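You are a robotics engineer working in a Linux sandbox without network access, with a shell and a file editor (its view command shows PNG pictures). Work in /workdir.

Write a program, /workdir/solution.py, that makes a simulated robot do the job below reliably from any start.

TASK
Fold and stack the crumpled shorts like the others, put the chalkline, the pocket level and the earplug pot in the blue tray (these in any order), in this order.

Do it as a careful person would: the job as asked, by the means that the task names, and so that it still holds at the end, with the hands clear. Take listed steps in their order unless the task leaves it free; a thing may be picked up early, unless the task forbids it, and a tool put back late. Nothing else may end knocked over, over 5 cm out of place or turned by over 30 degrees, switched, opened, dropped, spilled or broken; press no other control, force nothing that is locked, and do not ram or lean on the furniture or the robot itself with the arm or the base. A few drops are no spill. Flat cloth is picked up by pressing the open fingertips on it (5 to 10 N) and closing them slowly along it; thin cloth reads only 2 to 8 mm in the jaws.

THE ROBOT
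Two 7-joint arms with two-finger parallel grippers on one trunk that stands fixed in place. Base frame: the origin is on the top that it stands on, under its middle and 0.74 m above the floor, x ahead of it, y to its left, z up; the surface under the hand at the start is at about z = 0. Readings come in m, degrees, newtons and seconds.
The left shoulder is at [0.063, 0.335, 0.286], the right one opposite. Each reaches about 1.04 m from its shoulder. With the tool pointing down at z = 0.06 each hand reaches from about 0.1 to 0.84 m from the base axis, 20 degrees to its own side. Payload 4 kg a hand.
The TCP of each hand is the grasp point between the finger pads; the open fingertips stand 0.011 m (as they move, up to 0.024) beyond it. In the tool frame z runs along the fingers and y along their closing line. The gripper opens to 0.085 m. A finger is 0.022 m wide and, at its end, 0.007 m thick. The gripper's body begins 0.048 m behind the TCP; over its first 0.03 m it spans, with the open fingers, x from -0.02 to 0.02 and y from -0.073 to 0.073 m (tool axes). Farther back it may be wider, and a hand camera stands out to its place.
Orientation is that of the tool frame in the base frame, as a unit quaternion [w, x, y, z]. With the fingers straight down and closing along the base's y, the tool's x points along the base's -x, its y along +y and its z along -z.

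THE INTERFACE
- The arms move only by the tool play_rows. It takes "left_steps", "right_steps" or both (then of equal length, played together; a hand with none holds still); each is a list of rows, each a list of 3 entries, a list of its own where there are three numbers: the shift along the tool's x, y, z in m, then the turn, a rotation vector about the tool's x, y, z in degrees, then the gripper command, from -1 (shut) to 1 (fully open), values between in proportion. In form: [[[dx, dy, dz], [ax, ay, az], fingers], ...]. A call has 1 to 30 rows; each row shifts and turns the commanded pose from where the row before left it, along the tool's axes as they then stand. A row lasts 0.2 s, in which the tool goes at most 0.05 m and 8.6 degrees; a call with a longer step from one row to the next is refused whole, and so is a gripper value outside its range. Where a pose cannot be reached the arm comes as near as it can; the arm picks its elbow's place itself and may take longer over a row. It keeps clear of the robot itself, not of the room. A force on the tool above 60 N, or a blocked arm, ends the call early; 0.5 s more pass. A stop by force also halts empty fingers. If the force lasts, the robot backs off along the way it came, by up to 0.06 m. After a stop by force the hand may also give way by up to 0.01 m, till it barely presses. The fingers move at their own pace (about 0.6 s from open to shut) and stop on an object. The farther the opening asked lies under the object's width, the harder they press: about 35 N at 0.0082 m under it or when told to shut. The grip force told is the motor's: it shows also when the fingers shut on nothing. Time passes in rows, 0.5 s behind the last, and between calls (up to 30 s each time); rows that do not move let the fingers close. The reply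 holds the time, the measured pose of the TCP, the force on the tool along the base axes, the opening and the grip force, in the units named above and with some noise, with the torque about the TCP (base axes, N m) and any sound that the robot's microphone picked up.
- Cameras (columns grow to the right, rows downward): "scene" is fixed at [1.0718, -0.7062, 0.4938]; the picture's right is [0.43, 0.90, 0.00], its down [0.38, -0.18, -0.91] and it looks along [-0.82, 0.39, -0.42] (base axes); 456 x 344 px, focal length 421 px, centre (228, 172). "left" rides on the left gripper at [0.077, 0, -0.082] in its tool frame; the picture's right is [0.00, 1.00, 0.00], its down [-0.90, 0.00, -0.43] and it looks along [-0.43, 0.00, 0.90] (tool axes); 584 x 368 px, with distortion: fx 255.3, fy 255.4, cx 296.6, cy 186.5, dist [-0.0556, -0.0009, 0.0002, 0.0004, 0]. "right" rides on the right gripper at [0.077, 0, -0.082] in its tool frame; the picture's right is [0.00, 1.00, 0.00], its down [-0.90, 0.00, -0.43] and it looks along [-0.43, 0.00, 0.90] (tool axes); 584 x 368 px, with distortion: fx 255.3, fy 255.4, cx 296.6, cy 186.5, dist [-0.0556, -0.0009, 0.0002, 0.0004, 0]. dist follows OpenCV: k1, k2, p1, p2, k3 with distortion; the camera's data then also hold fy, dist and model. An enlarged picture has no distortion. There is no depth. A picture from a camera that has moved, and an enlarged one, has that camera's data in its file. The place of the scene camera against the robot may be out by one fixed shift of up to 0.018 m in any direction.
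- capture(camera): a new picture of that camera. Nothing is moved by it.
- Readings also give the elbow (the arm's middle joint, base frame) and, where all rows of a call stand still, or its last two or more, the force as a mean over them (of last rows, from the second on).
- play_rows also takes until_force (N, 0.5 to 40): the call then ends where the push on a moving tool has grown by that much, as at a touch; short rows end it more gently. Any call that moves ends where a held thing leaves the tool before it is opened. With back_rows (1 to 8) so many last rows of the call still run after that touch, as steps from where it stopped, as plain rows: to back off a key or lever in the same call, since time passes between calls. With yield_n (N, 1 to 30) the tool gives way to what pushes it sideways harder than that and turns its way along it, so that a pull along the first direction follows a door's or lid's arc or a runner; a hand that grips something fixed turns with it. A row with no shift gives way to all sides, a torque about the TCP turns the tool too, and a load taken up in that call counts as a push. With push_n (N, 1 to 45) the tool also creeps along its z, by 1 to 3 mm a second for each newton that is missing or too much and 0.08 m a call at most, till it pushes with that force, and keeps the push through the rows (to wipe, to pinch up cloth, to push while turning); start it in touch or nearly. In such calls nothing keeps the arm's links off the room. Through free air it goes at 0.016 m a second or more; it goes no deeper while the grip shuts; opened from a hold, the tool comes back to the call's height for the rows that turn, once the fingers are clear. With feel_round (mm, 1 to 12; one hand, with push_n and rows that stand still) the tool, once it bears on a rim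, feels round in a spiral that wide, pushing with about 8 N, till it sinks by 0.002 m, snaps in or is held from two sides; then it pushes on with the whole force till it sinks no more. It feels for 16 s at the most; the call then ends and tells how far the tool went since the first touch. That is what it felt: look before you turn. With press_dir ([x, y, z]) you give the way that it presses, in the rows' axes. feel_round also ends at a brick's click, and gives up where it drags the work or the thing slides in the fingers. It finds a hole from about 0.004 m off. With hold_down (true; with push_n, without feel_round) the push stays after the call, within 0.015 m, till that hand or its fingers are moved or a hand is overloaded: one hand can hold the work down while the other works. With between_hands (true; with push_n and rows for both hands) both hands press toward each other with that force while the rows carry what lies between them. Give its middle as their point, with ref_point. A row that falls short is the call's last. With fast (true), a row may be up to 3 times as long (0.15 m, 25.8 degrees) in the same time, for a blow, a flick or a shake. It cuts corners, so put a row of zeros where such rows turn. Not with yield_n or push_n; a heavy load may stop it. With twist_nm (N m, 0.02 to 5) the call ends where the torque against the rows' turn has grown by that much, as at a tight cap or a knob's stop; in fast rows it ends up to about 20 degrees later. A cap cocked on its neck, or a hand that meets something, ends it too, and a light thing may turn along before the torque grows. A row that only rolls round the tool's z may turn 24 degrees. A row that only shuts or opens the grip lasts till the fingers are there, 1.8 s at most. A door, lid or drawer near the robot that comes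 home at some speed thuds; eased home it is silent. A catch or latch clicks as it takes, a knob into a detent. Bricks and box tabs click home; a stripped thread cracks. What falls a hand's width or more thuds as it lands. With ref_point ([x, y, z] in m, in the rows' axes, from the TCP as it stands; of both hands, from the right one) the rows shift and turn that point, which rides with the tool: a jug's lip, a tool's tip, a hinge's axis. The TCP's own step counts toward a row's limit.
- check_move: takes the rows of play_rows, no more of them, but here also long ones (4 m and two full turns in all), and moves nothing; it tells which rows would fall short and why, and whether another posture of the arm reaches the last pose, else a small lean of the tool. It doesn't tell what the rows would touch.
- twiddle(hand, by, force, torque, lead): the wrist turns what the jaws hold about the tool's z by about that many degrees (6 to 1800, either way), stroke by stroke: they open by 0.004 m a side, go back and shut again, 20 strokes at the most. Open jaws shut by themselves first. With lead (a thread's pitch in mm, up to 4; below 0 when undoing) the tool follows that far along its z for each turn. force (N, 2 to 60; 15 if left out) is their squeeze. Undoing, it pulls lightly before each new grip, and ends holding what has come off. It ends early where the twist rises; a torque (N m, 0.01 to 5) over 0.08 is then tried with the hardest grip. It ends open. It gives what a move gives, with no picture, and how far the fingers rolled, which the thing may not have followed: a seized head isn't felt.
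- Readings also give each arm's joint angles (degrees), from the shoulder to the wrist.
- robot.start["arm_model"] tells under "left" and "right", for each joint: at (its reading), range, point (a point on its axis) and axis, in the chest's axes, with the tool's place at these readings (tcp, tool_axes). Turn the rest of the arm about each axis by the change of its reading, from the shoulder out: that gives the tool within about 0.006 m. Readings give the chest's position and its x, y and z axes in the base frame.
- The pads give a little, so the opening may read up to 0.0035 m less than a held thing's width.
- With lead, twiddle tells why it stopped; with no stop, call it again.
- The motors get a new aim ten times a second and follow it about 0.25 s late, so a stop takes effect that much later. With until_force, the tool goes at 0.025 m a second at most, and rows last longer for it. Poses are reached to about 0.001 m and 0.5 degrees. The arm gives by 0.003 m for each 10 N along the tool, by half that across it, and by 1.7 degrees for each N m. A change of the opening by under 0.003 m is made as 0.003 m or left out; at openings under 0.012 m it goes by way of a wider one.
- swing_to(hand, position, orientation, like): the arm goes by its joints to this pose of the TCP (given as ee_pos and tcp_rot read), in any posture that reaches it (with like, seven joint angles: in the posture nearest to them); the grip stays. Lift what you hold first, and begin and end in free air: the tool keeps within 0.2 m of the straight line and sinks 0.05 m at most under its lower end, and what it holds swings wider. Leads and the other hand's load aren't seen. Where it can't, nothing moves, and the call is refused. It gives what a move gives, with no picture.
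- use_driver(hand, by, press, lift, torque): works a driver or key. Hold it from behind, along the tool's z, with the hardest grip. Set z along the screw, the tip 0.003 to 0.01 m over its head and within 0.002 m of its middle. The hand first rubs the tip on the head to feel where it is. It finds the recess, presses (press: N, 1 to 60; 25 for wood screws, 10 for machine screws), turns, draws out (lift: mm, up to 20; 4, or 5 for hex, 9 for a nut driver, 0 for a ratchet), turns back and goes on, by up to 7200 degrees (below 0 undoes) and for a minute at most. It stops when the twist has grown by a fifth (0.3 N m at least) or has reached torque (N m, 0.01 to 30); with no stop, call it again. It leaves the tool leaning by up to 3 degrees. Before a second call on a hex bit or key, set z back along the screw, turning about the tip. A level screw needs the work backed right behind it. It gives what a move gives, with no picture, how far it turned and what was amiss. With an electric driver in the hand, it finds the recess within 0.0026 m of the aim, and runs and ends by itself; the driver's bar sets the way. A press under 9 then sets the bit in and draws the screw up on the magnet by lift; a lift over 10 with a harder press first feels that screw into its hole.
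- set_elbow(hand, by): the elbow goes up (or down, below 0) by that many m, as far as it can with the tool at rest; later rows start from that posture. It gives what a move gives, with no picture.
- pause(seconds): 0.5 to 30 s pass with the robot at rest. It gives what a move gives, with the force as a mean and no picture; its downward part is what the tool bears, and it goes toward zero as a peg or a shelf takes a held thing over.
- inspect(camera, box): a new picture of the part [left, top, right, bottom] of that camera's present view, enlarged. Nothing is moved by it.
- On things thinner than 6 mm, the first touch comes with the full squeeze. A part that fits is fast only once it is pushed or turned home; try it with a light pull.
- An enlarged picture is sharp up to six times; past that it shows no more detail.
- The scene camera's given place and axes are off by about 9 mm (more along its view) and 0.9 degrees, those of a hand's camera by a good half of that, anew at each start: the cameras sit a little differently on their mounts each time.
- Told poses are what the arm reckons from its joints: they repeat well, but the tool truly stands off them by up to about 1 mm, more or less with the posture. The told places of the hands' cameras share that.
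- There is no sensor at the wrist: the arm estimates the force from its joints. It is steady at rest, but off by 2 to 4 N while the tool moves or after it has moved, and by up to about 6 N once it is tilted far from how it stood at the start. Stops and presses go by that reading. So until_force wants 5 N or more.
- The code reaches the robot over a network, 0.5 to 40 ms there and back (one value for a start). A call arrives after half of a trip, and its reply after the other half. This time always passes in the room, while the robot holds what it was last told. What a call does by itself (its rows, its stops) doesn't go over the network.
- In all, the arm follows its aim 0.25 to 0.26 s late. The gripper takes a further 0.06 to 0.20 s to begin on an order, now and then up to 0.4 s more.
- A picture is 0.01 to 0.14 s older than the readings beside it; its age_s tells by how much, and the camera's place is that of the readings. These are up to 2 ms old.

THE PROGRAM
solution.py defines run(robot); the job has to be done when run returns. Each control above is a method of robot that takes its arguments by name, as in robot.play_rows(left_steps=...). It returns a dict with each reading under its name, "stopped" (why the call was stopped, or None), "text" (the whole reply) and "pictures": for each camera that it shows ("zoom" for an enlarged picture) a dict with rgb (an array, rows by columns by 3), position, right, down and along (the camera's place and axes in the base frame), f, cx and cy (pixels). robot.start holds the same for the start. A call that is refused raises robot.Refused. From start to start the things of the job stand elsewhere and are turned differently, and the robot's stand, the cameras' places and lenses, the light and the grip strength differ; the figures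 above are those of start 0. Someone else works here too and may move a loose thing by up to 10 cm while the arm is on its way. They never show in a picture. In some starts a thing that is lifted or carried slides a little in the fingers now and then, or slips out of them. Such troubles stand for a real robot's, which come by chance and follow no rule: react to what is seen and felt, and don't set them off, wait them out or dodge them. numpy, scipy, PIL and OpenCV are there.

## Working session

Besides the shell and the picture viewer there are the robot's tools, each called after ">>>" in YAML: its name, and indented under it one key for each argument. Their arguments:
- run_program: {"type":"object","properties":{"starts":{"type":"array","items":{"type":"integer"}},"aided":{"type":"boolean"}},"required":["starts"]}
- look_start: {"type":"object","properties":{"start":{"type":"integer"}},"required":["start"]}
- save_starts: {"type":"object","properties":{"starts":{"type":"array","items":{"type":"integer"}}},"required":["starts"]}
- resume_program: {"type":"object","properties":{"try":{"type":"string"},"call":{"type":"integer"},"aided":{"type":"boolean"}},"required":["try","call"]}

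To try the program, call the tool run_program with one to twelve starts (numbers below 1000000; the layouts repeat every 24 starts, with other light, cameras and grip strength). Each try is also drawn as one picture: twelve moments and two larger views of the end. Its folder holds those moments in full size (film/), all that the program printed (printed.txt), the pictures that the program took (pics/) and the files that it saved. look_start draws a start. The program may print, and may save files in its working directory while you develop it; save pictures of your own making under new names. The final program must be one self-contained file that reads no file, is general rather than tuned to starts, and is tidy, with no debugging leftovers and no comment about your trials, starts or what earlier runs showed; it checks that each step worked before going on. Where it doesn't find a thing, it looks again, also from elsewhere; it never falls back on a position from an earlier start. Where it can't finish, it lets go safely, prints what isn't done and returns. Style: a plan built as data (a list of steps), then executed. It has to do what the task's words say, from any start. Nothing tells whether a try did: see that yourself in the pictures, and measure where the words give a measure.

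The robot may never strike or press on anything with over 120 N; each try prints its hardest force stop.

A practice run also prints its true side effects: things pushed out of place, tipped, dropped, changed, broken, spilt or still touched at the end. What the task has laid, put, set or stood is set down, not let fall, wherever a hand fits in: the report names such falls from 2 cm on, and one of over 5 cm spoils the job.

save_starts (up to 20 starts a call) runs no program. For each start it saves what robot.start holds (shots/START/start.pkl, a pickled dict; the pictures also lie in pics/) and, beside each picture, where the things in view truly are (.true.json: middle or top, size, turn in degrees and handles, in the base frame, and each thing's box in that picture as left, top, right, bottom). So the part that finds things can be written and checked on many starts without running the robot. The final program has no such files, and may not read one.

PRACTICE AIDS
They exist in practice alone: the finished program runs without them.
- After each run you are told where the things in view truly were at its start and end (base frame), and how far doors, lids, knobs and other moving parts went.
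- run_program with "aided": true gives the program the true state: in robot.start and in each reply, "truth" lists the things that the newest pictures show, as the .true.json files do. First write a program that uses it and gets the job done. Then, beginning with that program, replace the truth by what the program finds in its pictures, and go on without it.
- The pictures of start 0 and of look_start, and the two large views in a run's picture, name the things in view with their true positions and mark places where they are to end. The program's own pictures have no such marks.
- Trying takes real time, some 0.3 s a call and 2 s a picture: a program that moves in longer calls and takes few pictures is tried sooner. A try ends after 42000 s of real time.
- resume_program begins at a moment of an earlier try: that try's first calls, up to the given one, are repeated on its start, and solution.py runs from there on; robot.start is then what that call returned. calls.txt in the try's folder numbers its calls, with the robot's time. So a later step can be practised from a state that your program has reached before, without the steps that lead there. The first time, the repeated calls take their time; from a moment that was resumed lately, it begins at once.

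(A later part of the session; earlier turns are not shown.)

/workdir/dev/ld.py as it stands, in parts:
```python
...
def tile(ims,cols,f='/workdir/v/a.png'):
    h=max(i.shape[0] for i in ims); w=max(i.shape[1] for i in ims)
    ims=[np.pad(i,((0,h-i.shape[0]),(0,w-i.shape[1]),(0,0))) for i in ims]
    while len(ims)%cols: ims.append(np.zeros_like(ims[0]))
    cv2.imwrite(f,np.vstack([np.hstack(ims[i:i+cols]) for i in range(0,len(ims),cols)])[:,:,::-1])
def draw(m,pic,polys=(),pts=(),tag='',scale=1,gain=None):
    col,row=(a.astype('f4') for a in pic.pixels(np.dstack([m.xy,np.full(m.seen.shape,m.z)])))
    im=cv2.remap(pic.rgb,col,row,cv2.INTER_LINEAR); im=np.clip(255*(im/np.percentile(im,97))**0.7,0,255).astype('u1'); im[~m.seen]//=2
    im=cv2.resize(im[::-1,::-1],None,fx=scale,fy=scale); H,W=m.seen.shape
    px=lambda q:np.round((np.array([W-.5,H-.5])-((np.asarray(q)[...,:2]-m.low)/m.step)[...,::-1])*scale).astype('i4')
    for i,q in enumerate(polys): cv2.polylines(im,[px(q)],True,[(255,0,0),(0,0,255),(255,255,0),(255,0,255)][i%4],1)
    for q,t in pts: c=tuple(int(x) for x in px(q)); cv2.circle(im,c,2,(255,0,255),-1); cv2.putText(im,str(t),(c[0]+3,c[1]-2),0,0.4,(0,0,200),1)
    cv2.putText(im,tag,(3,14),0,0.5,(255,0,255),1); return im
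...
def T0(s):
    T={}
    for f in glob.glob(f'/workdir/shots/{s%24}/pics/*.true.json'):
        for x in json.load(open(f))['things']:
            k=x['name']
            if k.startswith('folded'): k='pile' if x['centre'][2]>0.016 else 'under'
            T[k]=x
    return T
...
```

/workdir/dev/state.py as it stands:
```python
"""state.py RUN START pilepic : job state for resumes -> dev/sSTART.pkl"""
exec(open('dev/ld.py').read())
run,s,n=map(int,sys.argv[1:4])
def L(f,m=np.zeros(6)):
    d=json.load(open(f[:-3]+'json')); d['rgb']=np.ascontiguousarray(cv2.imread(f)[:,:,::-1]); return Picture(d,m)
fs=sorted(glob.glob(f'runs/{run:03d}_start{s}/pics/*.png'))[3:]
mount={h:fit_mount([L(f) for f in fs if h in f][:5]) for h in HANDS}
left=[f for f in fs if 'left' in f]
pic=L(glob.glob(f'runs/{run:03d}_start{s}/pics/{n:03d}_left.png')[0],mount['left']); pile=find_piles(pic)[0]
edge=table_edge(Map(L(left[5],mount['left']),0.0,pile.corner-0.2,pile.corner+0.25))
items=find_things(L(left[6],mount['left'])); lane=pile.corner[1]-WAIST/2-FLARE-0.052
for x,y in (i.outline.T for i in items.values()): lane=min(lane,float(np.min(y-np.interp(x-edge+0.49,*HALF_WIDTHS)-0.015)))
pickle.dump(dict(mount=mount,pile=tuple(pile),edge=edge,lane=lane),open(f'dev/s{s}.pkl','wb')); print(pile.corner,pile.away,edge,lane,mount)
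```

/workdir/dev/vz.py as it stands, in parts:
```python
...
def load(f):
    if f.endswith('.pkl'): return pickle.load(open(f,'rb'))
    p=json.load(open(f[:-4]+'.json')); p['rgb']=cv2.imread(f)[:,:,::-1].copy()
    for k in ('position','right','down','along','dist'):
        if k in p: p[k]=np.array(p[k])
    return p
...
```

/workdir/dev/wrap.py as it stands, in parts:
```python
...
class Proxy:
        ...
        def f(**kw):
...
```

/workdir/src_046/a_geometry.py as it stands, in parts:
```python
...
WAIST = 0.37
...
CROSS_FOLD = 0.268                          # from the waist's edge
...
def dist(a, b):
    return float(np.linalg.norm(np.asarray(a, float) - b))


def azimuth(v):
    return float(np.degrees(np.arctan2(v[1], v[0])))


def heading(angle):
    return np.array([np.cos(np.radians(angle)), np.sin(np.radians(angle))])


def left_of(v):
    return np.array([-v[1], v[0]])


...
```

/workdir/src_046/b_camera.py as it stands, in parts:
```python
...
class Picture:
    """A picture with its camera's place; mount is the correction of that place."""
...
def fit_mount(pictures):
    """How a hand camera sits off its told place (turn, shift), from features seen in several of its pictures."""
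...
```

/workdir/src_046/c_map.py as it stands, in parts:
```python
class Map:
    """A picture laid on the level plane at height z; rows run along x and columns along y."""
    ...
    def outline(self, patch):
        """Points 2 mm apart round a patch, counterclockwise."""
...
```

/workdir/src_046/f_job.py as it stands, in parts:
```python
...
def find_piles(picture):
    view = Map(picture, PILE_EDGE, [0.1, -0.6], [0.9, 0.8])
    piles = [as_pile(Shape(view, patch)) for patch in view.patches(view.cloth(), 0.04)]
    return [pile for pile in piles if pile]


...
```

View /workdir/v/a.png

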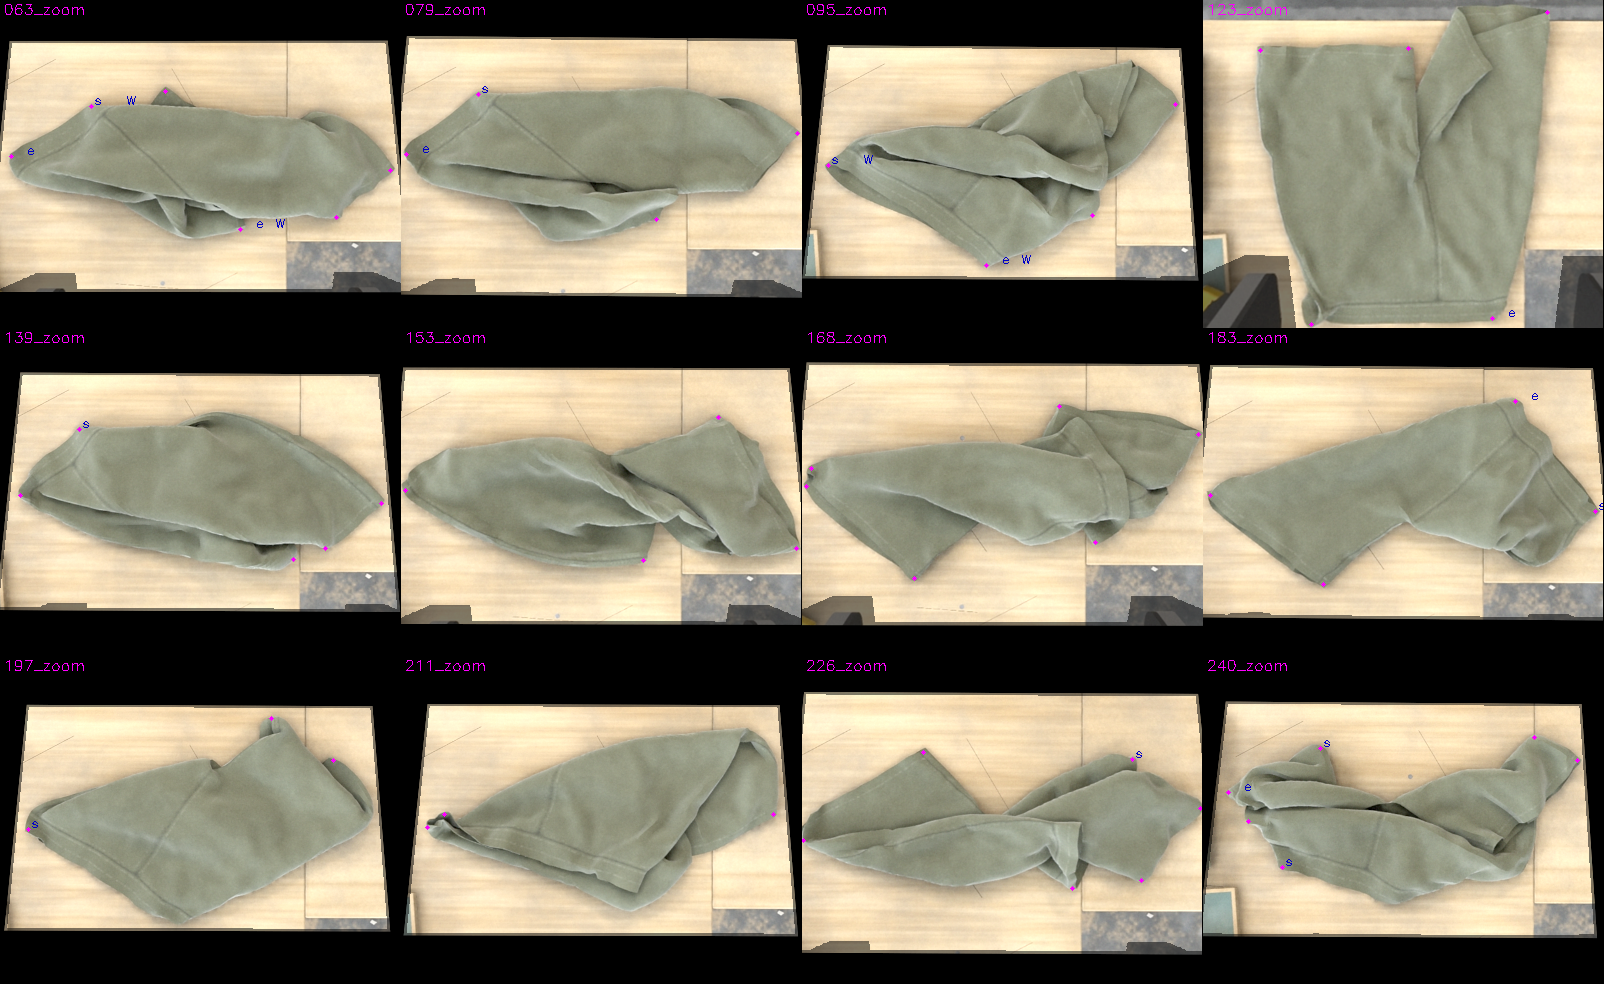

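```bash
cd /workdir && sed -i 's/pile=find_piles(pic)\[0\]/pile=min(find_piles(pic),key=lambda q:dist(q.outline.mean(0),T0(s)["pile"]["centre"][:2]))/' dev/state.py && python3 dev/state.py 46 107 104 && python3 - <<'EOF'
exec(open('dev/ld.py').read())
def L(f,m=np.zeros(6)):
    d=json.load(open(f[:-3]+'json')); d['rgb']=np.ascontiguousarray(cv2.imread(f)[:,:,::-1]); return Picture(d,m)
ims=[]
for run,s in ((46,107),(19,60),(38,91),(39,103)):
    fs=sorted(glob.glob(f'runs/{run:03d}_start{s}/pics/*.png'))[3:]
    left=[f for f in fs if 'left' in f]; mt=fit_mount([L(f) for f in left[:5]])
    pile=min(find_piles(L(left[5],mt)),key=lambda q:dist(q.outline.mean(0),T0(s)['pile']['centre'][:2]))
    z=[i for i,f in enumerate(fs) if 'zoom' in f and 'left' in fs[i-1]][0]; p=L(fs[z-1],mt); c=pile.outline.mean(0)
    away=pile.away; corner=pile.corner-CROSS_FOLD*away+(WAIST/2-0.02)*left_of(away); inward=heading(azimuth(away)-45); place=corner+0.035*inward
    m=Map(p,0.045,c-[0.26,0.3],c+[0.2,0.2],0.00125)
    ims.append(draw(m,p,[pile.outline],[(place+0.02*inward,''),(place-0.02*inward,'')],f'{s}',1))
tile(ims,4)
EOF
grep -h "took\|!!\|==" runs/0{29,30,31,32}_start60/log.txt | cut -c1-170 | head -30
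```

```text
[ 0.68  -0.153] [1.    0.029] 0.7281602208040663 -0.4901836100224746 {'left': array([ 0.015, -0.001, -0.01 ,  0.   ,  0.006,  0.007]), 'right': array([-0.003,  0.006, -0.005, -0.005,  0.005,  0.003])}
  0.0 == again #0
263.6 took [('r', [0.426, 0.198, 0.039], 46, 0.0032, 32.9)] [(0.04, 46)]
  0.0 == again #0
263.6 took [('r', [0.426, 0.198, 0.039], 46, 0.0032, 32.9)] [(0.04, 46)]
  0.0 == again #0
263.6 took [('r', [0.426, 0.198, 0.039], 46, 0.0032, 32.9)] [(0.04, 46)]
  0.0 == setup #0
  0.0 == undo folds that went wrong #0
263.6 took [('r', [0.424, 0.197, 0.038], 46, 0.0028, 32.9)] [(0.04, 46)]
283.0 == free the waistband of the crumpled shorts #13
290.5 == spread the shorts #17
310.3 took [('l', [0.498, -0.024, 0.003], -157, 0.0032, 32.3), ('r', [0.36, -0.314, 0.003], -73, 0.0032, 32.8)] [(0.04, -157), (0.04, -73)]
322.1 == lay waist corner on waist corner #30
342.5 == lay hem on hem #39
352.5 took [('r', [0.437, -0.495, 0.002], -8, 0.0028, 32.7)] [(0.04, -8)]
361.8 == fold the shorts across, onto the pile #51
393.9 took [('r', [0.505, -0.237, 0.009], -88, 0.0071, 26.2), ('l', [0.491, -0.031, 0.005], -88, 0.0103, 30.2)] [(0.05, -88), (0.07, -88)]
409.6 == see that they lie like the others #69
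```

View /workdir/v/a.png

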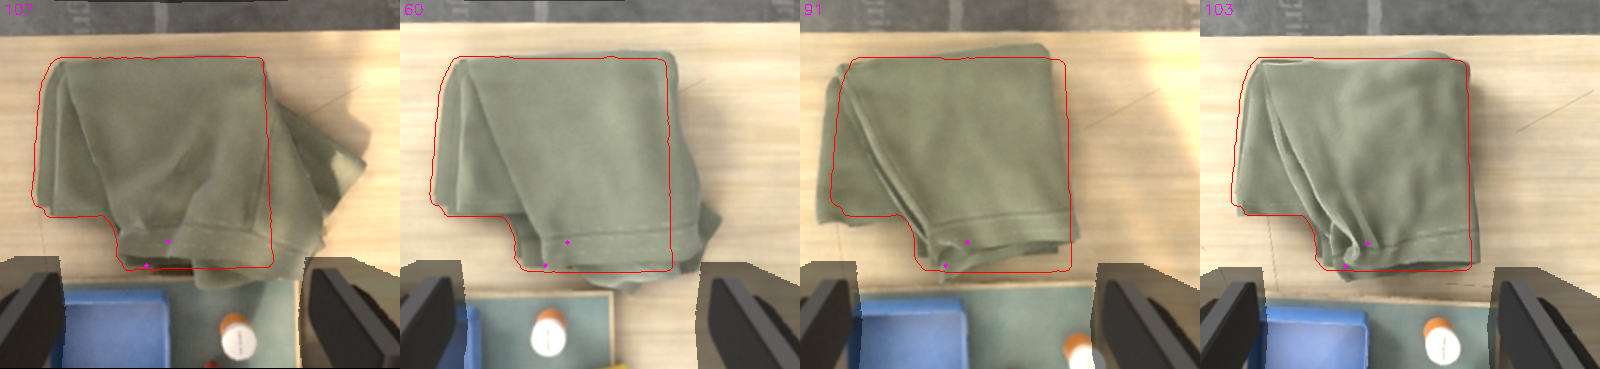

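```bash
cd /workdir && python3 dev/wz.py 46 107 1 8 && cp v/a.png v/c.png && python3 - <<'EOF'
exec(open('dev/ld.py').read())
def L(f,m=np.zeros(6)):
    d=json.load(open(f[:-3]+'json')); d['rgb']=np.ascontiguousarray(cv2.imread(f)[:,:,::-1]); return Picture(d,m)
S=pickle.load(open('dev/s107.pkl','rb')); ims=[]
for n in (89,289,349,366):
    p=L(f'runs/046_start107/pics/{n:03d}_right.png',S['mount']['right'])
    ims.append(draw(Map(p,0.006,[0.17,-0.74],[0.76,-0.15],0.0015),p,[],[],str(n),1))
a=cv2.imread('v/c.png'); tile(ims,4); b=cv2.imread('v/a.png'); w=max(a.shape[1],b.shape[1])
cv2.imwrite('v/a.png',np.vstack([np.pad(i,((0,0),(0,w-i.shape[1]),(0,0))) for i in (a,b)]))
EOF
```

```text
062_zoom.png starts [array([ 0.655, -0.546])] ends [array([ 0.479, -0.229])] free True waist [array([ 0.48 , -0.229]), array([ 0.655, -0.545])]
226_zoom.png starts [array([ 0.356, -0.822]), array([ 0.424, -0.856]), array([ 0.491, -0.882]), array([ 0.587, -0.721])] ends [array([ 0.356, -0.822]), array([ 0.424, -0.856]), array([ 0.491, -0.882]), array([ 0.522, -0.604])] free False waist [array([ 0.522, -0.604]), array([ 0.491, -0.882])]
238_zoom.png starts [array([ 0.333, -0.787]), array([ 0.47, -0.87]), array([ 0.357, -0.715])] ends [array([ 0.333, -0.787]), array([ 0.47, -0.87]), array([ 0.604, -0.83 ])] free False waist [array([ 0.333, -0.787]), array([ 0.604, -0.83 ])]
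251_zoom.png starts [array([ 0.335, -0.789]), array([ 0.471, -0.868]), array([ 0.358, -0.713])] ends [array([ 0.335, -0.789]), array([ 0.471, -0.868]), array([ 0.606, -0.826])] free False waist [array([ 0.335, -0.789]), array([ 0.606, -0.826])]
265_zoom.png starts [array([ 0.504, -0.24 ])] ends [array([ 0.321, -0.553])] free True waist [array([ 0.501, -0.241]), array([ 0.32 , -0.549])]
307_zoom.png starts [array([ 0.502, -0.243])] ends [array([ 0.359, -0.571]), array([ 0.421, -0.635])] free True waist [array([ 0.469, -0.24 ]), array([ 0.356, -0.566])]
325_zoom.png starts [] ends [array([ 0.356, -0.566]), array([ 0.42 , -0.639]), array([ 0.471, -0.239])] free True waist [array([ 0.469, -0.24 ]), array([ 0.355, -0.566])]
```

View /workdir/v/a.png

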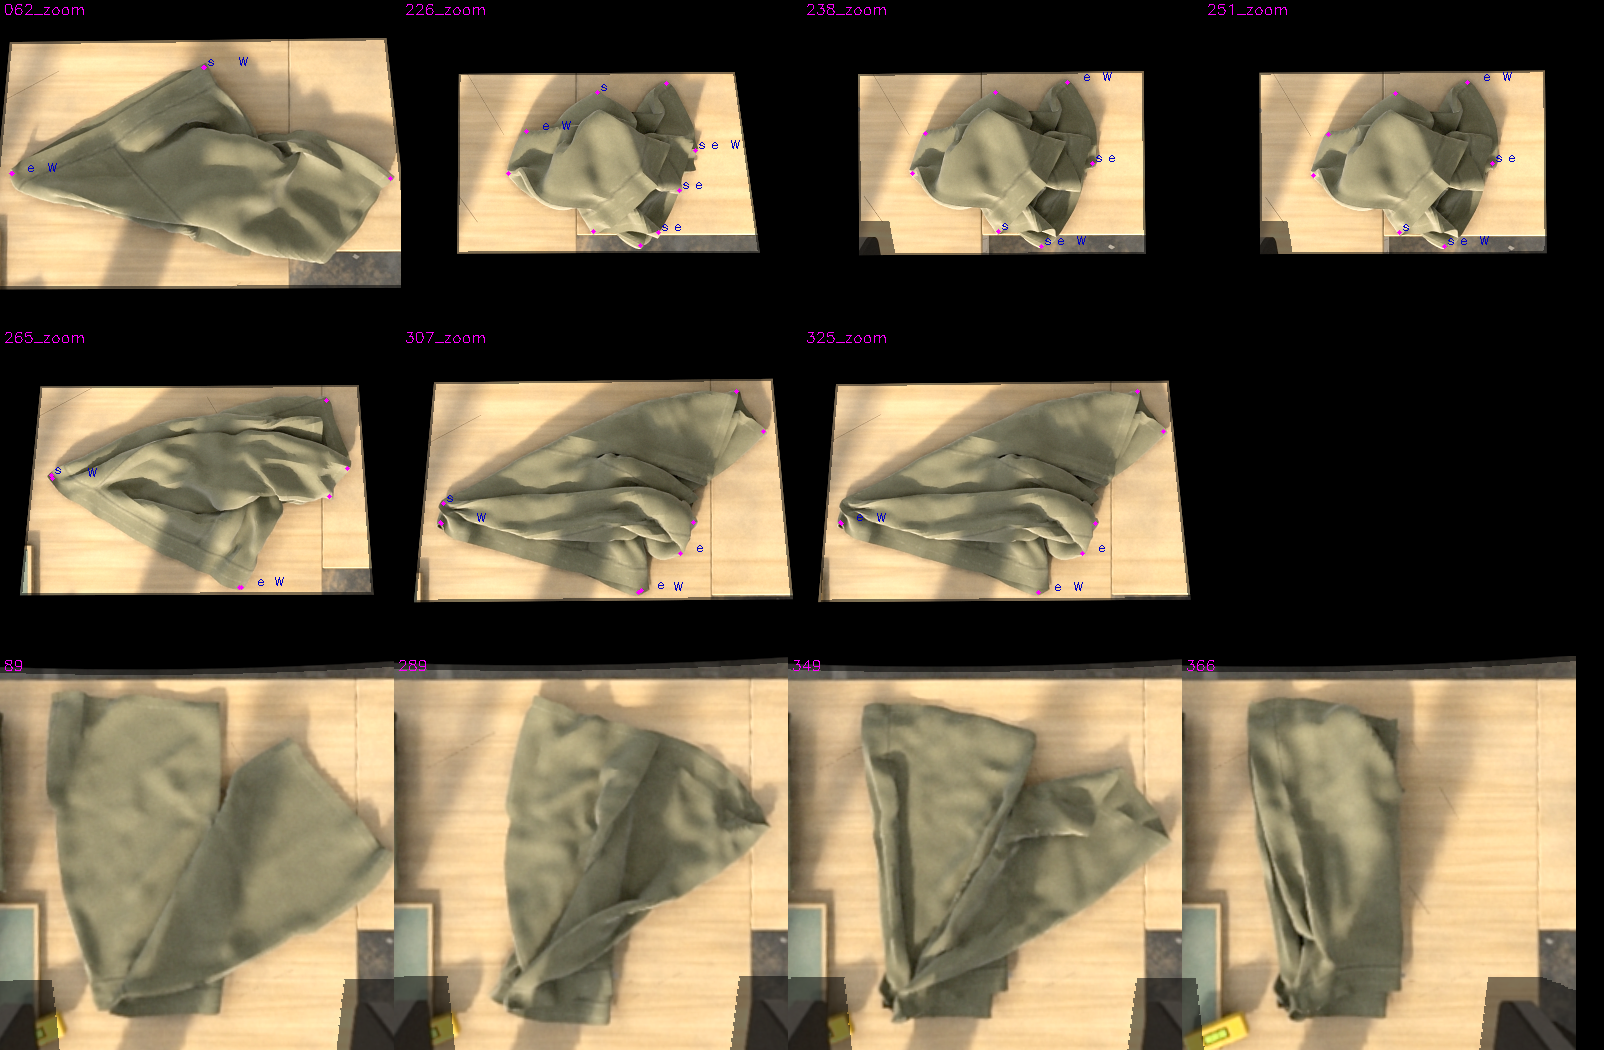

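```bash
cd /workdir && cp final_046.py solution.py && ls && wc -l src/* && cat dev/build.sh
```

```text
dev
final_034.py
final_038.py
final_039.py
final_046.py
mk.py
mont.py
mont2.py
pics
runs
shots
solution.py
src
src_016
src_017
src_018
src_019
src_034
src_038
src_039
src_046
start0
t.py
v
   87 src/a_geometry.py
  100 src/b_camera.py
   60 src/c_map.py
  172 src/d_cloth.py
  190 src/e_arms.py
  128 src/f_job.py
  372 src/g_fold.py
  217 src/h_things.py
   67 src/i_plan.py
 1393 total
#!/bin/sh
# build.sh [config.py] : dev build with wrapper, or final build without
cd /workdir
if [ -n "$1" ]; then cat src/*.py dev/wrap.py $1 > solution.py; else cat src/*.py > solution.py; fi
python3 -c "import solution" && wc -l solution.py
```

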